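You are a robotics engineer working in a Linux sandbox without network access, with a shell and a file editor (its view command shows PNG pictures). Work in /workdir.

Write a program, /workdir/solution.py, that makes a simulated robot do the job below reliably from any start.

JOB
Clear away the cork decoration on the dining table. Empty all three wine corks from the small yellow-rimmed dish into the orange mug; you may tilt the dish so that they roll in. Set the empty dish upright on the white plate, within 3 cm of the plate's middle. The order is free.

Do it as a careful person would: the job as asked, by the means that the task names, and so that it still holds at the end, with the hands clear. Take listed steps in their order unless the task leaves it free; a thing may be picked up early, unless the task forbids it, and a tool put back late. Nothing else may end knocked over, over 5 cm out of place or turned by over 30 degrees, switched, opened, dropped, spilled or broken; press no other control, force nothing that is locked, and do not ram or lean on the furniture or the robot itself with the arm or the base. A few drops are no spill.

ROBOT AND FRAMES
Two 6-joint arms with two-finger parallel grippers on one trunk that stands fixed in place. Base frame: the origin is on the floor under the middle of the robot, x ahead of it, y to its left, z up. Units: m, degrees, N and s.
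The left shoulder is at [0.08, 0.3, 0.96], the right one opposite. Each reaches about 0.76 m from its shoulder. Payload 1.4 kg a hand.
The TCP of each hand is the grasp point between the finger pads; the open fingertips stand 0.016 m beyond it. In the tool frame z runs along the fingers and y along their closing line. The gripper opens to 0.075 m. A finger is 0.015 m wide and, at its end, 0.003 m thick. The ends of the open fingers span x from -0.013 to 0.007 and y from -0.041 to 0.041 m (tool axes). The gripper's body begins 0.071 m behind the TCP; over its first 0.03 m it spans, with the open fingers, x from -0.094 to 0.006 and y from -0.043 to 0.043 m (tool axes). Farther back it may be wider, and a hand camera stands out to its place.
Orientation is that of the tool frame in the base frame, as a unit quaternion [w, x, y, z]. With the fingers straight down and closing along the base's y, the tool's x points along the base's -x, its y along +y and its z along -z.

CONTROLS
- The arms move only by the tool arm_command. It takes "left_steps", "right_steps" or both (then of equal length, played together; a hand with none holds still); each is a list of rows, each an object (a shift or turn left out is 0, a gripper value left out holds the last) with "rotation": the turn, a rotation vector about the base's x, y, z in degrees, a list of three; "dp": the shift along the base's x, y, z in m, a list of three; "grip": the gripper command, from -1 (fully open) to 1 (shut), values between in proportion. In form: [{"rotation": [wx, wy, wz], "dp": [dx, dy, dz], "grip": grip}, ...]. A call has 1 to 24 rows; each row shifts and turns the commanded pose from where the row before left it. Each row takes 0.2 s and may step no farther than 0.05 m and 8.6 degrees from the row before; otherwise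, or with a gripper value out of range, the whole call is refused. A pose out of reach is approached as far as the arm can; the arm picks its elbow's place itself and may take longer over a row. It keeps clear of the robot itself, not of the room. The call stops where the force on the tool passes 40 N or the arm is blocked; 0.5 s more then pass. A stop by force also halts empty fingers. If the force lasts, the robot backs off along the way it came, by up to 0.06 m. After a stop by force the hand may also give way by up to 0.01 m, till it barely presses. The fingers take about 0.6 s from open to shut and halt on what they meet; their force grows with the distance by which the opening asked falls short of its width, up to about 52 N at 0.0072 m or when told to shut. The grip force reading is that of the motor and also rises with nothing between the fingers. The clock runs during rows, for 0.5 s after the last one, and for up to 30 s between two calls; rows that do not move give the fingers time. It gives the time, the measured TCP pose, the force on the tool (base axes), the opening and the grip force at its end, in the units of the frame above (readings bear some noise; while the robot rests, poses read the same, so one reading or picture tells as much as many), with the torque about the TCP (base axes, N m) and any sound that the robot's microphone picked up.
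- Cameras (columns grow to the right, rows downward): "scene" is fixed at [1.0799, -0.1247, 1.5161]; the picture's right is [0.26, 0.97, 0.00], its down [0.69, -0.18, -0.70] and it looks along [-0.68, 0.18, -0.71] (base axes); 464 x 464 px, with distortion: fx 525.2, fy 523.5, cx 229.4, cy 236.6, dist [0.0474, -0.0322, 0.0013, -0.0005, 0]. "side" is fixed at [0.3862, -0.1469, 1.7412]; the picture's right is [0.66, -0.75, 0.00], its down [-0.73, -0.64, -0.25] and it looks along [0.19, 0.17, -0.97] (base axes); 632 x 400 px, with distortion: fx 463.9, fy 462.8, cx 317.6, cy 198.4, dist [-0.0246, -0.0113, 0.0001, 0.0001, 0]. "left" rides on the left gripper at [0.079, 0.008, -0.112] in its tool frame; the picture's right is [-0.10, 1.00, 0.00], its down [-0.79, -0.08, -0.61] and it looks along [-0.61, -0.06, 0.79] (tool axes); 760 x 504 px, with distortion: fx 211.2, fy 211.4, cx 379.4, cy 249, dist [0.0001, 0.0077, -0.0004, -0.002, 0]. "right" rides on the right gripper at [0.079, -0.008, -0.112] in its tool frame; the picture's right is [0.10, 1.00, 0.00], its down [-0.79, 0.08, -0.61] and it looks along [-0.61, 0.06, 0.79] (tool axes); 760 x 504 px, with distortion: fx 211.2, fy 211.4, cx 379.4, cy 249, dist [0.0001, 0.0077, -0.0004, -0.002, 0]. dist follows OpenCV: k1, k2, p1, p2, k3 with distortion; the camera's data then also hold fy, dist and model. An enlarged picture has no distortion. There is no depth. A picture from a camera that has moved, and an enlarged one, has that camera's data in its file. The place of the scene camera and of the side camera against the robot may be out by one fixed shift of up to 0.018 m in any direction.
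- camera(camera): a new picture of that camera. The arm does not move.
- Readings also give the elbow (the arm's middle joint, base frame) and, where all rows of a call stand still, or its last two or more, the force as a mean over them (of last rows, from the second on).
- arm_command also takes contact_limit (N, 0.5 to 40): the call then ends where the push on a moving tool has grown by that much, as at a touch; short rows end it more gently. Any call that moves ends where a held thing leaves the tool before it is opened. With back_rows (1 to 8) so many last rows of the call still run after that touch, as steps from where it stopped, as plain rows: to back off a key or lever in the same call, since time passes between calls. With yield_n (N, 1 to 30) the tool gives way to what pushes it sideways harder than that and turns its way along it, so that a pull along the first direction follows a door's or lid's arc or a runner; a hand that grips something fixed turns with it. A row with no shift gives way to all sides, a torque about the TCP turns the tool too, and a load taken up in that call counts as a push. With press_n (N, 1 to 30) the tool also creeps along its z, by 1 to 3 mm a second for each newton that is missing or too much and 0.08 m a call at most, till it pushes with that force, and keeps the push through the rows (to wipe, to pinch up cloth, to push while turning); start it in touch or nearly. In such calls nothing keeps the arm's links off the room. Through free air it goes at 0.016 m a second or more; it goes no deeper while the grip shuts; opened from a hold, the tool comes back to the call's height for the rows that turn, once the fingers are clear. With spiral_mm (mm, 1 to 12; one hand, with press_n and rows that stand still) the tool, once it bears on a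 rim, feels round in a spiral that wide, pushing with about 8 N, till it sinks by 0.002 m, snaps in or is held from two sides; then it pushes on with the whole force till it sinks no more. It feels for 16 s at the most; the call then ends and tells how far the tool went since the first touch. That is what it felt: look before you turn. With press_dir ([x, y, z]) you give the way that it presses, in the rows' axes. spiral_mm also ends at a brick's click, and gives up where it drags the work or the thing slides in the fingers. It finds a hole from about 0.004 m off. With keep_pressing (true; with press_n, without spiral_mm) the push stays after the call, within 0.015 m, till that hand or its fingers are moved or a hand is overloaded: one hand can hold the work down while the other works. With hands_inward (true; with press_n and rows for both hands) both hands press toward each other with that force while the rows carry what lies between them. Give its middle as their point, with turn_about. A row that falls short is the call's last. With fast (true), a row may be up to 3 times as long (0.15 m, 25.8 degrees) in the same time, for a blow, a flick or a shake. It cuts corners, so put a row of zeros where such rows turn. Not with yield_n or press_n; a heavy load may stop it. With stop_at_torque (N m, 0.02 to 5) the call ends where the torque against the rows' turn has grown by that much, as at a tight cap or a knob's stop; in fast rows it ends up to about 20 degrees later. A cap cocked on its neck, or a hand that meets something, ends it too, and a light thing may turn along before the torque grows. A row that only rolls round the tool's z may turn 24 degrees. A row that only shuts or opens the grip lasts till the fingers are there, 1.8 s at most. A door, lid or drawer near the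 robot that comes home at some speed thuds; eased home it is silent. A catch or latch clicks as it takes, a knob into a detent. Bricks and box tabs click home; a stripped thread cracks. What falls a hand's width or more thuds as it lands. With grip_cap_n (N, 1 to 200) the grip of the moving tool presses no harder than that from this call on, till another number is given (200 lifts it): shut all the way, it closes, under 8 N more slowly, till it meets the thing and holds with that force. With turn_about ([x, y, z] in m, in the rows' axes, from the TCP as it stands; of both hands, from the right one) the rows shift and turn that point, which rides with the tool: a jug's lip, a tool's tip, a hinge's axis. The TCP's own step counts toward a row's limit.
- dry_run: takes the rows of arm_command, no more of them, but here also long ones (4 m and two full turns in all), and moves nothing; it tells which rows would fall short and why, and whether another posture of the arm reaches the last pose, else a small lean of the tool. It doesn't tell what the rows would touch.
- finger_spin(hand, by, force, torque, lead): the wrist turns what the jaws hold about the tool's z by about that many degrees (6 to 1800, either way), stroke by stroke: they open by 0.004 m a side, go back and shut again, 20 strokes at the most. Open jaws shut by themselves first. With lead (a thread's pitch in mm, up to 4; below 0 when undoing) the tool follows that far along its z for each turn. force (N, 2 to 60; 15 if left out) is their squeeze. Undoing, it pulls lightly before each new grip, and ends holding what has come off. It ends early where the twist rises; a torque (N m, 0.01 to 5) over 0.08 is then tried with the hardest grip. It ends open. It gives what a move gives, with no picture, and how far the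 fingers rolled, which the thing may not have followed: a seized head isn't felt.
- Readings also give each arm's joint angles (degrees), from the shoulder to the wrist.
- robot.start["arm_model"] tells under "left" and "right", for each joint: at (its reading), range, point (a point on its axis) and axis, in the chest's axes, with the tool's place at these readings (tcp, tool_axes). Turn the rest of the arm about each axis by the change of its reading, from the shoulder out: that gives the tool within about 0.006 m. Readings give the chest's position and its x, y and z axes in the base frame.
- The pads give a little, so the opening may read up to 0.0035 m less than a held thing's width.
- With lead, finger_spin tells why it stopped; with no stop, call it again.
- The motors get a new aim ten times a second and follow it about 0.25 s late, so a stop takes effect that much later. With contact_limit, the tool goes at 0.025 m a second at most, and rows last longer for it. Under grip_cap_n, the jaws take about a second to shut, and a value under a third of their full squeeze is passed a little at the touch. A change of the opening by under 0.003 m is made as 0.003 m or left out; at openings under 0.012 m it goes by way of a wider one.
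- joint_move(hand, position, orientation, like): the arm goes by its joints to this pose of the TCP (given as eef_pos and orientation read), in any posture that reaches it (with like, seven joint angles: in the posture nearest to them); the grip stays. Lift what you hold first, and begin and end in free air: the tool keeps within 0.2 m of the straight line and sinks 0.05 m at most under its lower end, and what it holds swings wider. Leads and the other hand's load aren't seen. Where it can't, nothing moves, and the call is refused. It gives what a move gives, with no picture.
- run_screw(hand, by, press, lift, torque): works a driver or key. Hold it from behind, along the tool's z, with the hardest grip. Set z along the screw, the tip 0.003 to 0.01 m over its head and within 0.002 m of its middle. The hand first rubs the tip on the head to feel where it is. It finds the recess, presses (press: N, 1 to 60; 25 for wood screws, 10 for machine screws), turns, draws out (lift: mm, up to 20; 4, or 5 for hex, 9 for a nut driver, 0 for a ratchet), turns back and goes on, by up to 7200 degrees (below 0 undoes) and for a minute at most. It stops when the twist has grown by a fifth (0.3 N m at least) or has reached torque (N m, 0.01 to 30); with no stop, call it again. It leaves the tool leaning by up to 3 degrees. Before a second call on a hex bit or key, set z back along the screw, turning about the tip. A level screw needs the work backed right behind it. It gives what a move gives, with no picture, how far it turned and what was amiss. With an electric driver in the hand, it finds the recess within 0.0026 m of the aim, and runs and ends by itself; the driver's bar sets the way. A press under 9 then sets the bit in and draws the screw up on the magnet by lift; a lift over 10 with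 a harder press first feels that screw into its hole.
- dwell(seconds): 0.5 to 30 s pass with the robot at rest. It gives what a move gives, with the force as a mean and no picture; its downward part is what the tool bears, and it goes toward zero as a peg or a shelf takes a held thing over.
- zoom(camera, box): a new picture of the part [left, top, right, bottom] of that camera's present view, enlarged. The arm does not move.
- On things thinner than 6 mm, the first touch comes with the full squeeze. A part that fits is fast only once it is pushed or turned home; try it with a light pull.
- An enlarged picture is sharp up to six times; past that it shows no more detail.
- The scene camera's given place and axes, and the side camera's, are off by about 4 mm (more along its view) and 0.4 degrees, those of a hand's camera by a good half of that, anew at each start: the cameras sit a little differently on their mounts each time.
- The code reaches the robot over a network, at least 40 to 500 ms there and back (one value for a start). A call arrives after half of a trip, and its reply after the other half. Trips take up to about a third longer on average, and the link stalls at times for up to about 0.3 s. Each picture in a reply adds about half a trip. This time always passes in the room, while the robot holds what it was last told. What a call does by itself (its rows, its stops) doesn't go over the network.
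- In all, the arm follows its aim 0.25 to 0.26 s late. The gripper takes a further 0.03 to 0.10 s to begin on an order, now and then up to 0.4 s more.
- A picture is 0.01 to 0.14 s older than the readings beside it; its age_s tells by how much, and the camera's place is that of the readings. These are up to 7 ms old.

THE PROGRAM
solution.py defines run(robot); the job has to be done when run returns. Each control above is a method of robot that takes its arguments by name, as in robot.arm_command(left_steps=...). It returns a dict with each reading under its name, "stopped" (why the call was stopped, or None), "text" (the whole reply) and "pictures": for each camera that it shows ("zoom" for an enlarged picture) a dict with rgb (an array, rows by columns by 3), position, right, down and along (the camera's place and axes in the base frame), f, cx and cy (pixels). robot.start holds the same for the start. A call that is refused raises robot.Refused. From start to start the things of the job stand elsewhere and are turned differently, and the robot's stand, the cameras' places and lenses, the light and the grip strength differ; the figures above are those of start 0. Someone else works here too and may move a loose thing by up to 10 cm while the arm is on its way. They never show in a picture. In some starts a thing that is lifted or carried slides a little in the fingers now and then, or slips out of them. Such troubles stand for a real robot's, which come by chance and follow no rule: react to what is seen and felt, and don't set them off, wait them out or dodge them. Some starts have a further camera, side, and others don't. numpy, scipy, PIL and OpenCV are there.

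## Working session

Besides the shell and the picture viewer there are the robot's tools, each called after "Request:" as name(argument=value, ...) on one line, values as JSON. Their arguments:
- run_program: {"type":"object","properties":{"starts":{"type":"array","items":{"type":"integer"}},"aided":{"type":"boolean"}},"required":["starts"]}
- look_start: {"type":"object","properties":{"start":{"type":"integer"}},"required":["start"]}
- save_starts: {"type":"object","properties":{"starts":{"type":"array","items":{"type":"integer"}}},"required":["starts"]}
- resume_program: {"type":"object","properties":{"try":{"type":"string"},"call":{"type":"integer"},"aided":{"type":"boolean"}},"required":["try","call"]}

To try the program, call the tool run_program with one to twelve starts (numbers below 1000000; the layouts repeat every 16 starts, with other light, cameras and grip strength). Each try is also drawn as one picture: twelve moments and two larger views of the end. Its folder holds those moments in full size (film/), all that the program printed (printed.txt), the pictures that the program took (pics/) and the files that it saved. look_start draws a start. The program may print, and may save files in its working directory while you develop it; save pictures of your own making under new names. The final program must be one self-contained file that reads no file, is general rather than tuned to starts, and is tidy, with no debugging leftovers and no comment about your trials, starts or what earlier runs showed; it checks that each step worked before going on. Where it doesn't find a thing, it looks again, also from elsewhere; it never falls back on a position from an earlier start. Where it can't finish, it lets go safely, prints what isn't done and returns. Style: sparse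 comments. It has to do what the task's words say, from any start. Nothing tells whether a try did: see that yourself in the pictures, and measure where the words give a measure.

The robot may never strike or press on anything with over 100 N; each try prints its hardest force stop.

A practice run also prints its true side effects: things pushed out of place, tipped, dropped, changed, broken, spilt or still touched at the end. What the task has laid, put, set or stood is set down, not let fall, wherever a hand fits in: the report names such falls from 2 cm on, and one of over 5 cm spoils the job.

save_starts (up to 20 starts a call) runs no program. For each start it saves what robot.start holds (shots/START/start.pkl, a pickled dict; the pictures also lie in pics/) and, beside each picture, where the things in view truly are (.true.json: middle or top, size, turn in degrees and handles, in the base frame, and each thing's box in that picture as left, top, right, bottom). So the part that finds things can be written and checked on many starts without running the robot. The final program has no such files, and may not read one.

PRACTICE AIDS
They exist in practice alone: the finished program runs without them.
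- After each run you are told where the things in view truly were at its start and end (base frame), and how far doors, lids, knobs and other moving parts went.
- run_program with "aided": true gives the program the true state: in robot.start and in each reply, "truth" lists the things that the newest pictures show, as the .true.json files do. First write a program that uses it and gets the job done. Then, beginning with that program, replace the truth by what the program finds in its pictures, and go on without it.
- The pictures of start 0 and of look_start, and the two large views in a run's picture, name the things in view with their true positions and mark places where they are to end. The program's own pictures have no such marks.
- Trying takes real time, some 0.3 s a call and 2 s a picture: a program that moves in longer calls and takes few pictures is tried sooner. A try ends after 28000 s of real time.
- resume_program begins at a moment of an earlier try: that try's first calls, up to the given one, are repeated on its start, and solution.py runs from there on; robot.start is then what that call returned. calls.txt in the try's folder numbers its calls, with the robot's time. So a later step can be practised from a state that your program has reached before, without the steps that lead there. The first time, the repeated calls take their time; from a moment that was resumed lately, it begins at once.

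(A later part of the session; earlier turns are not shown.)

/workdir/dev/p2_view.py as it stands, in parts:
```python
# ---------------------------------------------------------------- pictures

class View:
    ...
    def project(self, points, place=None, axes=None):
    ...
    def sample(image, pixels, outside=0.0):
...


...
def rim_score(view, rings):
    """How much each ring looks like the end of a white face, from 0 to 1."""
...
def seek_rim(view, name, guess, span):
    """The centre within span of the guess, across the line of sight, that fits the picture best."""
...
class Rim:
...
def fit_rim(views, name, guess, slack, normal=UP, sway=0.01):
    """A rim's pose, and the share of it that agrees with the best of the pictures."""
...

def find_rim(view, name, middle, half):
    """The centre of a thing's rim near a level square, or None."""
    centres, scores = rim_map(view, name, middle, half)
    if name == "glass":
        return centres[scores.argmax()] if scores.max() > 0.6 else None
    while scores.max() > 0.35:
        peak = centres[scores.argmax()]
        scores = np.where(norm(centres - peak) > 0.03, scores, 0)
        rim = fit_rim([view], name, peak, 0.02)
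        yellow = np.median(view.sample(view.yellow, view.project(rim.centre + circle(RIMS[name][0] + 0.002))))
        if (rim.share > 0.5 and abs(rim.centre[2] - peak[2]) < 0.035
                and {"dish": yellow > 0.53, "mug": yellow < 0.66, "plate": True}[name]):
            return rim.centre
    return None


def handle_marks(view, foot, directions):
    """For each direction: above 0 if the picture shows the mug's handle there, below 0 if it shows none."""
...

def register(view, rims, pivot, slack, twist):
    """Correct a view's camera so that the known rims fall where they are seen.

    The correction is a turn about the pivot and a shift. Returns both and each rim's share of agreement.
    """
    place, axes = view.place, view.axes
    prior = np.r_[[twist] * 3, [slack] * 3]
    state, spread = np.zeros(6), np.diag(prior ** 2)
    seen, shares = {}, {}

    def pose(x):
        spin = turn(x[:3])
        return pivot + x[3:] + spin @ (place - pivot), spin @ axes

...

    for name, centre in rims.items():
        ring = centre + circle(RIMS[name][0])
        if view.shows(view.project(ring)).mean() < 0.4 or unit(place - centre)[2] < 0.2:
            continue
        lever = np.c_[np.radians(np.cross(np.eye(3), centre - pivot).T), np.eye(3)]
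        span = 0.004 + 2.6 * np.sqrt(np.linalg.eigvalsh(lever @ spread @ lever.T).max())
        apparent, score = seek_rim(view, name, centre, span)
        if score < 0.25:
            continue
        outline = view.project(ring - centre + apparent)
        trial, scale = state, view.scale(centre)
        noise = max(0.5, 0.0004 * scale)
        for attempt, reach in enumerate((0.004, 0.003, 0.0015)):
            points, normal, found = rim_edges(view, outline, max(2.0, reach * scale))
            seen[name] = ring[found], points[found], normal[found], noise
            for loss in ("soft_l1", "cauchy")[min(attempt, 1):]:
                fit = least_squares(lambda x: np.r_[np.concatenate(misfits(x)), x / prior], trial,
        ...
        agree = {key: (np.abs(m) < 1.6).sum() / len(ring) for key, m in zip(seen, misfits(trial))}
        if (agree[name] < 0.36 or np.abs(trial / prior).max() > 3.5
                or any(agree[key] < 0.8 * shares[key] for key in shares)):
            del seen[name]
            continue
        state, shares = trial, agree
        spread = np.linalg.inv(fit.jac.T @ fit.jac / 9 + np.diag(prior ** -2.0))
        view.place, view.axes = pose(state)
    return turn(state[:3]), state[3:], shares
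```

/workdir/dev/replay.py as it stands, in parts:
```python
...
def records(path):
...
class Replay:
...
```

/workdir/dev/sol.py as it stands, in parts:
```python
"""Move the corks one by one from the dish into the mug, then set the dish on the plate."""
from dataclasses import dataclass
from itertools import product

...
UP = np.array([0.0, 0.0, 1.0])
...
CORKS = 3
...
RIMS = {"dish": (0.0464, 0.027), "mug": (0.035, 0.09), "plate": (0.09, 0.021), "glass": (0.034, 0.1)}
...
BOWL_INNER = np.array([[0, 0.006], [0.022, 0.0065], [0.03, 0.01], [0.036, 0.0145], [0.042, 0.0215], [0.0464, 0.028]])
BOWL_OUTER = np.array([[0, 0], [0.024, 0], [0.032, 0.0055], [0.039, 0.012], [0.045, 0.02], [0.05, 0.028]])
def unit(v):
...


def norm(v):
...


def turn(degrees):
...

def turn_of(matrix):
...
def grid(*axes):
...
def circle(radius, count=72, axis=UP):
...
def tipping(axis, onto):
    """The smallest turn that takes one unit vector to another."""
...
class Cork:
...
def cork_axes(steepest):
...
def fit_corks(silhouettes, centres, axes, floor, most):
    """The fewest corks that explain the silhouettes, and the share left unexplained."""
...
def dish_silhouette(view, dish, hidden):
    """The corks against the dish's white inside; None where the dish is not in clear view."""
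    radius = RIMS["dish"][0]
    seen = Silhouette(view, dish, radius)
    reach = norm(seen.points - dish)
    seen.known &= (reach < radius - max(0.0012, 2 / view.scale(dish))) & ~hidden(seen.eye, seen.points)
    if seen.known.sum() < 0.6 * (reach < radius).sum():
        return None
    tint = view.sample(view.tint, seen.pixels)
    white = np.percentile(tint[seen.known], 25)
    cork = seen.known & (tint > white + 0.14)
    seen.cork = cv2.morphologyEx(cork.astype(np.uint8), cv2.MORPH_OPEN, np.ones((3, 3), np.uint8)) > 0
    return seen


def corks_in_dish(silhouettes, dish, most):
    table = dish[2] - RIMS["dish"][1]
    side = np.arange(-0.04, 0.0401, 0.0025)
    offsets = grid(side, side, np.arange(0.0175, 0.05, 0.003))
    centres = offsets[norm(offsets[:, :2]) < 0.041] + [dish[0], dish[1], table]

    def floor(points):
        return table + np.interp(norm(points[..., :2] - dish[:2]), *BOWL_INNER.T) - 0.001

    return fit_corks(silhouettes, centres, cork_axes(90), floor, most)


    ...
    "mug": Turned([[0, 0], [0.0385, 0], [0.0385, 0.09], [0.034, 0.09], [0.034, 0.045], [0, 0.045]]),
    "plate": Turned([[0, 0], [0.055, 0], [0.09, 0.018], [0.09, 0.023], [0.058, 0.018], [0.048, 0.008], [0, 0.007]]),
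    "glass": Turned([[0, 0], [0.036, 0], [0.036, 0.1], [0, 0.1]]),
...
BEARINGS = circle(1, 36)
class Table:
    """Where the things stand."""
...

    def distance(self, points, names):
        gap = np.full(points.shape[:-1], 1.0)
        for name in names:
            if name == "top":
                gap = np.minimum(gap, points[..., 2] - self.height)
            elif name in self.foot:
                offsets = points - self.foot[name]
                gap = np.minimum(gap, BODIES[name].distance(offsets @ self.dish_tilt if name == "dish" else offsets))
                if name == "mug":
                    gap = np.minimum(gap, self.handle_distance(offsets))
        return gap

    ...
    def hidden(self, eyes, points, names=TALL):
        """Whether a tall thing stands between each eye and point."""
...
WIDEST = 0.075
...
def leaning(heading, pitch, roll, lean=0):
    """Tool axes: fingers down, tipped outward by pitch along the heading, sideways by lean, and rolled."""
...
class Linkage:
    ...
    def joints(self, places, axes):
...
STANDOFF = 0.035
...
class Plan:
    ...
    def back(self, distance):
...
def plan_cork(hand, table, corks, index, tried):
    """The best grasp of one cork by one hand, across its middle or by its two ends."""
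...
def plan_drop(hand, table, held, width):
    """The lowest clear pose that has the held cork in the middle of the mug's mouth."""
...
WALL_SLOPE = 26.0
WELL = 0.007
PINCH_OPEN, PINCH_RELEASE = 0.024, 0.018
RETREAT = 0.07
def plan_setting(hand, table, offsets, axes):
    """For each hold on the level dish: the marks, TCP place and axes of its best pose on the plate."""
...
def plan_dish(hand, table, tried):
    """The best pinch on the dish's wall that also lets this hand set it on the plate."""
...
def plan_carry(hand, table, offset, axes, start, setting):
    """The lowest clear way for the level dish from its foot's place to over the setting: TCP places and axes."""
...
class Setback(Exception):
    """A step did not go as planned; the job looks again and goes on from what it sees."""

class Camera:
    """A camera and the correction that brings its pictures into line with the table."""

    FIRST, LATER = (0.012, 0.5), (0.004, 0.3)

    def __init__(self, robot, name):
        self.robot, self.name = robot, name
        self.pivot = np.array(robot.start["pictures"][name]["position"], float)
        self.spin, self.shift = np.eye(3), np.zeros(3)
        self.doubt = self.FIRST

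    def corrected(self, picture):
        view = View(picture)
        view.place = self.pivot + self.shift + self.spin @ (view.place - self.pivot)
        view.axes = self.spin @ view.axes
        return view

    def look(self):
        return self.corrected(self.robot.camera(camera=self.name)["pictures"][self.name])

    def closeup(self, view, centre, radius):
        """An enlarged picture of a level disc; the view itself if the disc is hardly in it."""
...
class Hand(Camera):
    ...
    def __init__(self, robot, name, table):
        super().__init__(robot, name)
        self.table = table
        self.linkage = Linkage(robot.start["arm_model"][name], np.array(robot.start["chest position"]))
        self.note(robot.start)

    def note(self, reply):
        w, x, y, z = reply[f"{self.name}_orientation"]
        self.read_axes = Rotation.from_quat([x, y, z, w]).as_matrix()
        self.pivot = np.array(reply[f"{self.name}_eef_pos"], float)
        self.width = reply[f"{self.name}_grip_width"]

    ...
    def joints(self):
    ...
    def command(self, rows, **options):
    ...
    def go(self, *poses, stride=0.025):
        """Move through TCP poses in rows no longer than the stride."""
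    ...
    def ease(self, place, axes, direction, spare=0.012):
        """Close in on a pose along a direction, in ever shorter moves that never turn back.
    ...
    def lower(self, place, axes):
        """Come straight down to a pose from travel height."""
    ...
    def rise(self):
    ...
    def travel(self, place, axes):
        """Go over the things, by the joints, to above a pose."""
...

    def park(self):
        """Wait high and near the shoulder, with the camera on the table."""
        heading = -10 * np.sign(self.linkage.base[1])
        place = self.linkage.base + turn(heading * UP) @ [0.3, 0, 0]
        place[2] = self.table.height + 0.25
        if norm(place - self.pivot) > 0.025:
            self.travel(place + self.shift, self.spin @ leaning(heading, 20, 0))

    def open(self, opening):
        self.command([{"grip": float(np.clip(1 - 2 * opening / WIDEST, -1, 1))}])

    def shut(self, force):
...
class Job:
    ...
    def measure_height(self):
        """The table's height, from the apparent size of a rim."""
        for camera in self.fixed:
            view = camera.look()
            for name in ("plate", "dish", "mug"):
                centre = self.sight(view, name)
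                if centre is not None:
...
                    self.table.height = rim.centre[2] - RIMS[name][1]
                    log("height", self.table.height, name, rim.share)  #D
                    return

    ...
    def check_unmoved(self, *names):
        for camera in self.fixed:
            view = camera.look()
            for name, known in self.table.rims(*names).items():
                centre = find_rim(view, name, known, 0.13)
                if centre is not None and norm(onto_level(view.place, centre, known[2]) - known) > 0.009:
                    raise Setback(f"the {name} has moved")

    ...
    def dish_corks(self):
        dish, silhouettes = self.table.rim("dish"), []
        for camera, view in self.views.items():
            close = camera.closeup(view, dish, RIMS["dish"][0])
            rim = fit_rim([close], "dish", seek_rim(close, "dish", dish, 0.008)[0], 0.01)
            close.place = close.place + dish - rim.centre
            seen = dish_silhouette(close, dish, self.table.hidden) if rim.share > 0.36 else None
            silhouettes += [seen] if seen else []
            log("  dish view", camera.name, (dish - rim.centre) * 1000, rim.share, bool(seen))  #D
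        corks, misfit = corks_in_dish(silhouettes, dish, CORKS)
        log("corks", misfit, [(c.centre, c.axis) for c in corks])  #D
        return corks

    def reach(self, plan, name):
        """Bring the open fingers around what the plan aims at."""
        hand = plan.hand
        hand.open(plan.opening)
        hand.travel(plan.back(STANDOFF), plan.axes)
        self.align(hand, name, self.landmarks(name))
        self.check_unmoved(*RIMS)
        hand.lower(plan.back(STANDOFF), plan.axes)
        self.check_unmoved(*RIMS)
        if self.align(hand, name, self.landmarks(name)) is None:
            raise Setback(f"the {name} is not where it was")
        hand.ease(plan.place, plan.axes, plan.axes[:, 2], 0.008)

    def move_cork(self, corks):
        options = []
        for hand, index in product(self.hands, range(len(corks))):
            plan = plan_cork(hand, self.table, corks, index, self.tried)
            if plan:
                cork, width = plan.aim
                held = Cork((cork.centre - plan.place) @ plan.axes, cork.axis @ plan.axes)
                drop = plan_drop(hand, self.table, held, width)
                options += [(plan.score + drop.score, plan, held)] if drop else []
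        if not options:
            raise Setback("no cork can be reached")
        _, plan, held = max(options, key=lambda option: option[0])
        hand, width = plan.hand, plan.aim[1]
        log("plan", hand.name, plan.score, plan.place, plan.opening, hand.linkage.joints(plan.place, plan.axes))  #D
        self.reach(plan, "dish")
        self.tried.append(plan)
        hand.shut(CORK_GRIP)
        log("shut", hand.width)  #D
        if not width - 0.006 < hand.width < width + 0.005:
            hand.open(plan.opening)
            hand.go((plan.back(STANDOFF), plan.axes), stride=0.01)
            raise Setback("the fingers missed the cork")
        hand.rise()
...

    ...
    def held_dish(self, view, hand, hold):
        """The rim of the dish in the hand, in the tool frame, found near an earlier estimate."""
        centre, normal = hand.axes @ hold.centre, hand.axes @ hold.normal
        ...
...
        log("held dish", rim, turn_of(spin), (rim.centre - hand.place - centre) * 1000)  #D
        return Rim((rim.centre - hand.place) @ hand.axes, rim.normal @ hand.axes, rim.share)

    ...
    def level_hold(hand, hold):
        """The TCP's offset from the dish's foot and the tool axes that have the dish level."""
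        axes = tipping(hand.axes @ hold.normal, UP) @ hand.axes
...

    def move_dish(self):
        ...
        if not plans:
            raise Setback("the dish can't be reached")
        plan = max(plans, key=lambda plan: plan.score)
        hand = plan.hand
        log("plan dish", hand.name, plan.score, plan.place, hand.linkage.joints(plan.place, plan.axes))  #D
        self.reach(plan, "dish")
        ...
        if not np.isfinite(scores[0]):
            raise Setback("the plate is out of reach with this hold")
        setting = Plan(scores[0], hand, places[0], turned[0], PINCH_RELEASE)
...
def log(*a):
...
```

View /workdir/pics/a.png

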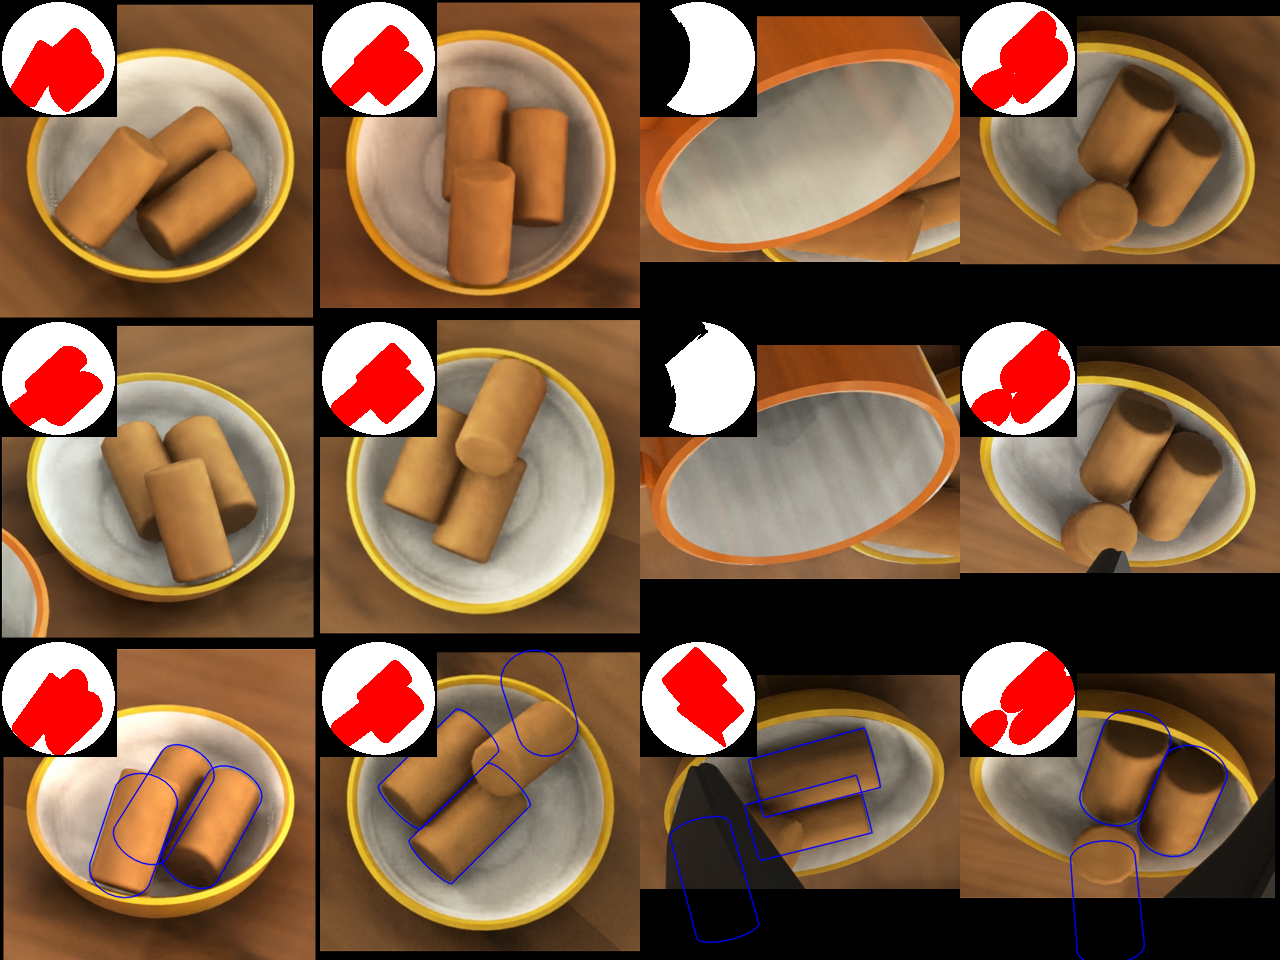

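```bash
cd /workdir/dev; python - <<'E'
def sub(s,a,b,n=1):
    assert s.count(a)>=1,a
    return s.replace(a,b) if n==0 else s.replace(a,b,n)
s=open('p2_view.py').read()
s=sub(s,'''        yellow = np.median(view.sample(view.yellow, view.project(rim.centre + circle(RIMS[name][0] + 0.002))))
        if (rim.share > 0.5 and abs(rim.centre[2] - peak[2]) < 0.035
                and {"dish": yellow > 0.53, "mug": yellow < 0.66, "plate": True}[name]):
''','''        if rim.share > 0.5 and abs(rim.centre[2] - peak[2]) < 0.035 and right_colour(view, name, rim.centre):
''')
s=sub(s,'def find_rim','''def right_colour(view, name, centre):
    """Tells the dish's yellow band from the mug's orange one."""
    band = view.project(centre + circle(RIMS[name][0] + 0.0018))
    coloured = view.sample(view.tint, band) > 0.1
    if name == "plate" or not coloured.any():
        return True
    yellow = np.median(view.sample(view.yellow, band)[coloured])
    return yellow > 0.53 if name == "dish" else yellow < 0.66


def find_rim''')
s=sub(s,'''def register(view, rims, pivot, slack, twist):
    """Correct a view's camera so that the known rims fall where they are seen.

    The correction is a turn about the pivot and a shift. Returns both and each rim's share of agreement.
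    """
''','''def match_rims(view, rims, pivot, slack, twist):
    """The turn about the pivot and the shift of a camera that lay the rims, one by one, on the picture.

    Returns both and the share of each matched rim that agrees. The view itself stays as it is.
    """
    view = copy(view)
''')
s=sub(s,"        if score < 0.25:\n","        if score < 0.25 or not right_colour(view, name, apparent):\n")
s=sub(s,"    return turn(state[:3]), state[3:], shares\n","    return turn(state[:3]), state[3:], shares\n")
open('p2_view.py','w').write(s)
s=open('p1_head.py').read()
s=sub(s,"from dataclasses","from copy import copy\nfrom dataclasses")
open('p1_head.py','w').write(s)

s=open('p3_corks.py').read()
s=sub(s,'''    if seen.known.sum() < 0.6 * (reach < radius).sum():
        return None
    tint = view.sample(view.tint, seen.pixels)
''','''    tint, blue = view.sample(view.tint, seen.pixels), view.sample(view.blue, seen.pixels)
    gripper = np.uint8((tint < 0.12) & (blue < 0.4 * np.percentile(blue, 95)))
    gripper = cv2.morphologyEx(gripper, cv2.MORPH_OPEN, np.ones((4, 4), np.uint8))
    seen.known &= cv2.dilate(gripper, np.ones((9, 9), np.uint8)) == 0
    if seen.known.sum() < 0.6 * (reach < radius).sum():
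        return None
''')
a=s.index('def corks_in_dish')
s=s[:a]+'''def corks_in_dish(silhouettes, dish):
    """The corks in the dish and the misfit; a picture that contradicts the others is left out."""
    table = dish[2] - RIMS["dish"][1]
    side = np.arange(-0.04, 0.0401, 0.0025)
    offsets = grid(side, side, np.arange(0.0175, 0.05, 0.003))
    centres = offsets[norm(offsets[:, :2]) < 0.041] + [dish[0], dish[1], table]

    def floor(points):
        return table + np.interp(norm(points[..., :2] - dish[:2]), *BOWL_INNER.T) - 0.001

    fits = [fit_corks(silhouettes, centres, cork_axes(90), floor, CORKS)]
    if fits[0][1] > 0.05 and len(silhouettes) > 2:
        fits += [fit_corks(some, centres, cork_axes(90), floor, CORKS)
                 for some in combinations(silhouettes, len(silhouettes) - 1)]
    return min(fits, key=lambda fit: fit[1])


'''
open('p3_corks.py','w').write(s)
s=open('p1_head.py').read()
s=sub(s,"from itertools import product","from itertools import combinations, product")
open('p1_head.py','w').write(s)

s=open('p4_plan.py').read()
s=sub(s,"WELL = 0.007","WELL = 0.005")
s=sub(s,"[0.048, 0.008], [0, 0.007]]","[0.048, 0.006], [0, 0.005]]")
s=sub(s,'''    def distance(self, points, names):''','''    def dish_at_plate(self):
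        return "plate" in self.foot and norm((self.foot["dish"] - self.foot["plate"])[:2]) < 0.14

    def landmarks(self, eye, names):
        """The rims, out of those named, that are level and not mostly hidden from an eye."""
        rims = {}
        for name, centre in self.rims(*names).items():
            if name == "glass" or name == "dish" and self.dish_at_plate():
                continue
            if name == "mug" or self.hidden(eye, centre + circle(RIMS[name][0], 16), ("mug",)).mean() < 0.5:
                rims[name] = centre
        return rims

    def distance(self, points, names):''')
open('p4_plan.py','w').write(s)

s=open('p5_hand.py').read()
a=s.index('class Camera'); b=s.index('    def corrected')
s=s[:a]+'''class Camera:
    """A camera and the correction that brings its pictures into line with the table."""

    def __init__(self, robot, name, table):
        self.robot, self.name, self.table = robot, name, table
        self.pivot = np.array(robot.start["pictures"][name]["position"], float)
        self.spin, self.shift = np.eye(3), np.zeros(3)
        self.registered = False

    def doubt(self):
        """How far the correction may be out, in metres and degrees; None once it is final."""
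        return None if self.registered else (0.012, 0.5)

'''+s[b:]
a=s.index('    def register'); b=s.index('        self.linkage = ')
s=s[:a]+'''    def register(self, view, names=RIMS):
        """Correct this camera and its view by the known rims; returns the names of those it matched."""
        rims, pivot = list(self.table.landmarks(view.place, names).items()), self.pivot + self.shift
        spin, shift, shares = np.eye(3), np.zeros(3), {}
        for first in range(len(rims)):
            match = match_rims(view, dict(rims[first:] + rims[:first]), pivot, *self.doubt())
            if sum(match[2].values()) > sum(shares.values()):
                spin, shift, shares = match
            if len(shares) == len(rims):
                break
        view.place, view.axes = pivot + shift + spin @ (view.place - pivot), spin @ view.axes
        self.spin, self.shift = spin @ self.spin, self.shift + shift
        self.registered |= len(shares) > 1
        log("register", self.name, turn_of(self.spin), self.shift * 1000, shares)  #D
        return list(shares)


class Hand(Camera):
    """An arm. Its camera's correction also turns the pose that it reads into its true pose."""

    def __init__(self, robot, name, table):
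        super().__init__(robot, name, table)
'''+s[b:]
s=sub(s,'''    def note(self''','''    def doubt(self):
        return (0.006, 1.8) if self.registered else (0.012, 3.5)

    def note(self''')
a=s.index('    def park'); b=s.index('    def open')
s=s[:a]+'''    def park(self, inward=12, radius=0.34):
        """Wait high and near the shoulder, with the camera on the table."""
        heading = -inward * np.sign(self.linkage.base[1])
        place = self.linkage.base + turn(heading * UP) @ [radius, 0, 0]
        place[2] = self.table.height + 0.3
        if norm(place - self.pivot) > 0.03:
            self.travel(place + self.shift, self.spin @ leaning(heading, 38, 0))

    def withdraw(self, distance):
        """Back out along the fingers, then rise."""
        place, axes = self.place, self.axes
        self.ease(place - 0.025 * axes[:, 2], axes, -axes[:, 2], 0.02)
        self.go((place - distance * axes[:, 2], axes), stride=0.012)
        self.rise()

    def holds(self, width):
        self.command([{}])
        return max(width - 0.007, 0.0015) < self.width < width + 0.006

'''+s[b:]
s+=''
open('p5_hand.py','w').write(s)
E
cat > p6_job.py <<'E'
# ---------------------------------------------------------------- looking

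WORKSPACE = np.array([0.6, 0.05, 0.0]), 0.42
STANCES = ((12, 0.34), (35, 0.38), (-10, 0.45))
NEEDED = ("dish", "mug", "plate")


def onto_level(eye, point, height):
    return eye + (point - eye) * (height - eye[2]) / (point[2] - eye[2])


def crossing(eyes, points):
    """The point nearest to the sight lines from the eyes through the points."""
    sights = unit(np.array(points) - eyes)
    planes = np.eye(3) * 1.001 - sights[:, :, None] * sights[:, None]
    return np.linalg.solve(planes.sum(0), np.einsum("nij,nj->i", planes, points))


class Watch:
    """Keeps the table up to date from all cameras."""

    def __init__(self, robot):
        self.table = Table()
        self.fixed = [Camera(robot, name, self.table) for name in ("scene", "side") if name in robot.start["pictures"]]
        self.hands = [Hand(robot, name, self.table) for name in ("right", "left")]
        self.views = {}

    def sight(self, camera, view, name):
        """A rim's centre: near where it was, anywhere else, or in a closer look."""
        (middle, half), known = WORKSPACE, self.table.rims(name).get(name)
        centre = None if known is None else find_rim(view, name, known, 0.14)
        if centre is None:
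            centre = find_rim(view, name, middle + (self.table.height + RIMS[name][1]) * UP, half)
        if centre is None and known is not None and name != "glass":
            centre = find_rim(camera.closeup(view, known, RIMS[name][0] + 0.06), name, known, 0.08)
        return centre

    def measure_height(self, camera, view):
        """The table's height, from the apparent size of a rim."""
        for name in ("plate", "dish", "mug"):
            centre = self.sight(camera, view, name)
            if centre is not None:
                rim = fit_rim([camera.closeup(view, centre, RIMS[name][0])], name, centre, 0.02)
                self.table.height = rim.centre[2] - RIMS[name][1]
                log("height", self.table.height, name, rim.share)  #D
                return True
        return False

    def locate(self, camera, view, name):
        centre, table = self.sight(camera, view, name), self.table
        if centre is None:
            return False
        level = table.height + RIMS[name][1]
        centre = onto_level(view.place, centre, level)
        if name in table.foot and norm(centre - table.rim(name)) < 0.002:
            return True
        if name != "glass":
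            rim = fit_rim([camera.closeup(view, centre, RIMS[name][0])], name, centre, 0.005)
            centre = onto_level(view.place, rim.centre, level)
        table.foot[name] = centre - RIMS[name][1] * UP
        if name == "dish":
            table.dish_tilt = np.eye(3)
        log("locate", camera.name, name, table.foot[name])  #D
        return True

    def observe(self, names=tuple(RIMS)):
        """Find things anew with every camera; returns the names of those found."""
        found, self.views = [], {}
        for camera in self.fixed + self.hands:
            view = camera.look()
            if not self.table.foot:
                camera.registered = self.measure_height(camera, view)
            elif camera.doubt() and not camera.register(view, found) and not camera.registered:
                continue
            self.views[camera] = view
            found += [name for name in names if name not in found and self.locate(camera, view, name)]
        if "mug" in found:
            marks = sum(handle_marks(view, self.table.foot["mug"], BEARINGS) for view in self.views.values())
            self.table.handles = BEARINGS[marks > marks.max() - 0.25]
        log("observe", found, len(self.table.handles))  #D
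        return found

    def survey(self):
        """With the hands out of the way, find the things and return the corks in the dish."""
        for stance in STANCES:
            for hand in self.hands:
                hand.park(*stance)
            found = self.observe()
            missing = [name for name in NEEDED if name not in found]
            corks = None if missing else self.dish_corks()
            if corks is not None:
                return corks
        raise Setback(f"not found: {', '.join(missing or ['the corks'])}")

    def dish_closeups(self):
        """Close views of the dish, each moved to have it at its place; on the plate its tilt is measured."""
        table, sightings = self.table, []
        dish, on_plate = table.rim("dish"), table.dish_at_plate()
        for camera, view in self.views.items():
            if table.hidden(view.place, dish + circle(RIMS["dish"][0], 16), ("mug",)).mean() < 0.4:
                close = camera.closeup(view, dish, RIMS["dish"][0] + 0.025 * on_plate)
                guess = seek_rim(close, "dish", dish, 0.03 if on_plate else 0.012)[0]
                rim = fit_rim([close], "dish", guess, 0.01, UP, 10 if on_plate else 0.01)
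                sightings += [(close, rim)] if rim.share > 0.45 and right_colour(close, "dish", rim.centre) else []
                log("  dish view", camera.name, (dish - rim.centre) * 1000, rim.normal, rim.share)  #D
        if on_plate and sightings:
            centre = crossing([view.place for view, _ in sightings], [rim.centre for _, rim in sightings])
            normal = unit(np.median([rim.normal for _, rim in sightings], 0))
            table.dish_tilt, table.foot["dish"] = tipping(UP, normal), centre - RIMS["dish"][1] * normal
            log("dish on plate", table.foot["dish"] - table.foot["plate"], normal)  #D
        for view, rim in sightings:
            view.place = view.place + table.rim("dish") - rim.centre
        return [view for view, _ in sightings]

    def dish_corks(self):
        """The corks in the dish, or None if the pictures leave doubt."""
        views, dish = self.dish_closeups(), self.table.rim("dish")
        silhouettes = [seen for view in views if (seen := dish_silhouette(view, dish, self.table.hidden))]
        if len(silhouettes) < 2:
            return None
        corks, misfit = corks_in_dish(silhouettes, dish)
        log("corks", len(silhouettes), misfit, [(c.centre, c.axis) for c in corks])  #D
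        return corks if misfit < 0.12 else None

    def check_unmoved(self, *names):
        for camera in self.fixed:
            view = camera.look()
            for name, known in self.table.rims(*names).items():
                centre = find_rim(view, name, known, 0.13) if camera.registered else None
                if centre is not None and norm(onto_level(view.place, centre, known[2]) - known) > 0.009:
                    log("moved", camera.name, name, known, centre)  #D
                    raise Setback(f"the {name} has moved")

    def align(self, hand, name):
        """Correct the hand's pose by its camera, exactly so at one rim, and return the view."""
        view = hand.look()
        if name not in hand.register(view, (name, *NEEDED)):
            raise Setback(f"the {name} is not where it was")
        error = self.table.rim(name) - fit_rim([view], name, self.table.rim(name), 0.004).centre
        hand.shift, view.place = hand.shift + error, view.place + error
        return view


# ---------------------------------------------------------------- the job

CORK_GRIP, DISH_GRIP = 20, 45
WALL = 0.006
ROUNDS, TRIES = 16, 3


def held_dish(view, hand, hold):
    """The rim of the dish in the hand, in the tool frame, found near an earlier estimate."""
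    centre, normal = hand.axes @ hold.centre, hand.axes @ hold.normal
    steps = np.arange(-30, 31, 3.0)
    spins = turn(grid(steps, steps, steps[::2]))
    ring = centre + circle(RIMS["dish"][0], 40, normal)
    spin = spins[rim_score(view, hand.place + ring @ np.swapaxes(spins, 1, 2)).argmax()]
    rim = fit_rim([view], "dish", hand.place + spin @ centre, 0.005, spin @ normal, 8)
    log("held dish", rim, turn_of(spin), (rim.centre - hand.place - centre) * 1000, hand.width)  #D
    if rim.share < 0.4:
        raise Setback("the dish is not seen in the hand")
    return Rim((rim.centre - hand.place) @ hand.axes, rim.normal @ hand.axes, rim.share)


def level_hold(hand, hold):
    """The TCP's offset from the dish's foot and the tool axes that have the dish level."""
    axes = tipping(hand.axes @ hold.normal, UP) @ hand.axes
    return RIMS["dish"][1] * UP - axes @ hold.centre, axes


class Job:
    def __init__(self, robot):
        self.watch = Watch(robot)
        self.table, self.hands = self.watch.table, self.watch.hands
        self.troubles = Setback, robot.Refused
        self.failed = []
        self.delivered = 0

    def reach(self, plan, landmark):
        """Bring the open fingers around what the plan aims at."""
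        hand, standoff = plan.hand, plan.back(STANDOFF)
        hand.open(plan.opening)
        hand.travel(standoff, plan.axes)
        self.watch.check_unmoved(*RIMS)
        hand.register(hand.look())
        hand.lower(standoff, plan.axes)
        self.watch.check_unmoved(*RIMS)
        self.failed.append(plan)
        self.watch.align(hand, landmark)
        hand.ease(plan.place, plan.axes, plan.axes[:, 2], 0.008)

    def grasp(self, plan, width, force):
        hand = plan.hand
        hand.shut(force)
        log("shut", hand.width)  #D
        if not hand.holds(width):
            hand.open(plan.opening)
            hand.withdraw(STANDOFF)
            raise Setback("the fingers missed their hold")

    def move_cork(self, corks):
        options = []
        for hand, index in product(self.hands, range(len(corks))):
            plan = plan_cork(hand, self.table, corks, index, self.failed)
            if plan:
                cork, width = plan.aim
                held = Cork((cork.centre - plan.place) @ plan.axes, cork.axis @ plan.axes)
                drop = plan_drop(hand, self.table, held, width)
                options += [(plan.score + drop.score, plan, held)] if drop else []
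        if not options:
            raise Setback("no cork can be reached")
        _, plan, held = max(options, key=lambda option: option[0])
        hand, width = plan.hand, plan.aim[1]
        log("plan", hand.name, plan.score, plan.place, plan.opening, hand.linkage.joints(plan.place, plan.axes))  #D
        self.reach(plan, "dish")
        self.grasp(plan, width, CORK_GRIP)
        for _ in range(TRIES):
            try:
                self.drop_cork(hand, held, width)
                self.failed.pop()
                return
            except self.troubles as trouble:
                log("SETBACK", trouble)  #D
                if not hand.holds(width):
                    raise Setback("the cork has slipped out") from trouble
                hand.rise()
                self.watch.observe()
        hand.travel(plan.place, plan.axes)
        hand.lower(plan.place + 0.003 * UP, plan.axes)
        hand.open(plan.opening)
        raise Setback("the cork could not be brought to the mug")

    def drop_cork(self, hand, held, width):
        plan = plan_drop(hand, self.table, held, width)
        if plan is None:
            raise Setback("the mug is out of reach")
        log("drop", plan.score, plan.place, hand.linkage.joints(plan.place, plan.axes), hand.width)  #D
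        hand.travel(plan.place, plan.axes)
        self.watch.check_unmoved("mug", "glass")
        hand.register(hand.look())
        hand.lower(plan.place + 0.025 * UP, plan.axes)
        self.watch.align(hand, "mug")
        hand.ease(plan.place, plan.axes, -UP, 0.006)
        self.watch.check_unmoved("mug")
        hand.register(hand.look(), ["mug"])
        log("release", (hand.place - plan.place) * 1000, hand.width)  #D
        if not hand.holds(width) or norm((hand.place - plan.place)[:2]) > 0.008:
            raise Setback("the cork is not over the mug")
        hand.open(plan.opening)
        self.delivered += 1
        hand.rise()

    def move_dish(self):
        table = self.table
        plans = [plan for hand in self.hands if (plan := plan_dish(hand, table, self.failed))]
        if not plans:
            raise Setback("the dish can't be reached")
        plan = max(plans, key=lambda plan: plan.score)
        hand = plan.hand
        log("plan dish", hand.name, plan.score, plan.place, hand.linkage.joints(plan.place, plan.axes))  #D
        self.reach(plan, "plate" if table.dish_at_plate() else "dish")
        hold = Rim((table.rim("dish") - hand.place) @ hand.axes, table.dish_tilt[:, 2] @ hand.axes)
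        self.grasp(plan, WALL, DISH_GRIP)
        target = table.foot.pop("dish")
        try:
            hand.ease(hand.place + 0.015 * UP, hand.axes, UP, 0.02)
            for attempt in range(TRIES):
                try:
                    hold = held_dish(hand.look(), hand, hold)
                    target = self.set_dish(hand, hold)
                    break
                except self.troubles as trouble:
                    log("SETBACK", trouble)  #D
                    if not hand.holds(WALL):
                        raise Setback("the dish has slipped out") from trouble
                    self.watch.observe(("mug", "plate", "glass"))
            else:
                target = self.set_dish_anywhere(hand, hold)
            hand.open(PINCH_RELEASE)
            hand.withdraw(RETREAT)
        finally:
            table.foot["dish"] = target

    def set_dish(self, hand, hold):
        """Carry the dish low and level to the plate and lower it till it stands; returns its foot's place."""
        table = self.table
        offset, axes = level_hold(hand, hold)
        scores, places, turned = plan_setting(hand, table, offset[None], axes[None])
        if not np.isfinite(scores[0]):
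            raise Setback("the plate is out of reach with this hold")
        setting = Plan(scores[0], hand, places[0], turned[0], PINCH_RELEASE)
        target = setting.place - setting.axes @ axes.T @ offset
        way = plan_carry(hand, table, offset, axes, hand.place - offset, setting)
        log("setting", setting.score, setting.place, hand.linkage.joints(setting.place, setting.axes), way[6][0])  #D
        hand.ease(*way[0], UP)
        for part in (way[1:3], way[3:8], way[8:]):
            hand.go(*part, stride=0.02)
        self.watch.check_unmoved("plate")
        for height, spare in ((0.012, 0.012), (-0.002, 0.005)):
            hold = held_dish(self.watch.align(hand, "plate"), hand, hold)
            offset, axes = level_hold(hand, hold)
            hand.ease(target + offset + height * UP, axes, -UP, spare)
        hold = held_dish(self.watch.align(hand, "plate"), hand, hold)
        foot = hand.place + hand.axes @ (hold.centre - RIMS["dish"][1] * hold.normal)
        log("set", (foot - target) * 1000)  #D
        if foot[2] > target[2] + 0.006:
            raise Setback("the dish does not stand yet")
        return foot

    def set_dish_anywhere(self, hand, hold):
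        """Lower the dish onto what lies under it."""
        offset, axes = level_hold(hand, hold)
        foot = (hand.place - offset) * [1, 1, 0] + self.table.height * UP
        while self.table.distance(foot + circle(BOWL_OUTER[1, 0], 12), ("plate",)).min() < 0:
            foot += 0.001 * UP
        hand.ease(foot + offset, axes, -UP)
        return foot

    def dish_placed(self):
        foot = self.table.foot
        return norm((foot["dish"] - foot["plate"])[:2]) < 0.022 and self.table.dish_tilt[2, 2] > np.cos(np.radians(10))

    def step(self):
        """Do the next thing that the pictures ask for; True when nothing is left."""
        corks = self.watch.survey()
        if corks:
            self.move_cork(corks)
        elif not self.dish_placed():
            self.move_dish()
        else:
            return True
        return False

    def free_hands(self):
        for hand in self.hands:
            if hand.place[2] < self.table.height + 0.07:
                hand.open(min(max(hand.width, 0.01) + 0.008, WIDEST))
                hand.withdraw(STANDOFF)
            hand.rise()

    def run(self):
        for _ in range(ROUNDS):
            try:
                self.free_hands()
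                if self.step():
                    log("DONE", self.delivered)  #D
                    return
            except self.troubles as trouble:
                print(f"Setback: {trouble}")
                log("SETBACK", trouble)  #D


def run(robot):
    Job(robot).run()
E
python - <<'E'
s=open('/workdir/dev/p6_job.py').read()
s=s.replace("hand.register(view, (name, *NEEDED))","hand.register(view, dict.fromkeys((name, *NEEDED)))")
open('/workdir/dev/p6_job.py','w').write(s)
E
sh build.sh dev; python -c "import sol"; cat > t_first.py <<'E'
import sol; from sol import *
from replay import *
for name in sys.argv[1:]:
    st,L=records('../runs/'+name); w=Watch(Replay('../runs/'+name)); 
    cams=[r['pictures'][k['camera']] for n,k,r in L if n=='camera'][1:5]
    for c,p in zip(w.fixed+w.hands,cams):
        c.look=lambda c=c,p=p:c.corrected(p); c.closeup=lambda v,*a:v
    w.observe()
E
python t_first.py 008_start5 008_start7 | grep -v locate
```

```text
0 height 0.7618 plate 1.00
0 register side [-1.44 1.01 0.5492] [20.3 9.1 21.9] {mug:0.86 plate:1.00 dish:0.79}
0 register right [0.6286 1.9 -2.7] [0.1594 2.2 6.7] {mug:1.00 plate:1.00}
0 register left [-1.08 -1.9 1.9] [-4.3 1.20 19.6] {mug:0.99 plate:0.85 dish:0.38}
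0 observe (dish mug plate glass) 1
0 height 0.7559 plate 1.00
0 register side [-0.2427 0.1161 -0.5109] [-0.0557 1.9 2.8] {mug:1.00 plate:1.00}
0 register right [-1.6 2.7 -3.6] [-0.4720 -9.3 2.2] {mug:1.00 plate:1.00}
0 register left [-0.3584 2.2 -0.3465] [9.1 -0.8476 10.6] {mug:1.00 plate:0.78 dish:0.44}
0 observe (dish mug plate glass) 2
```

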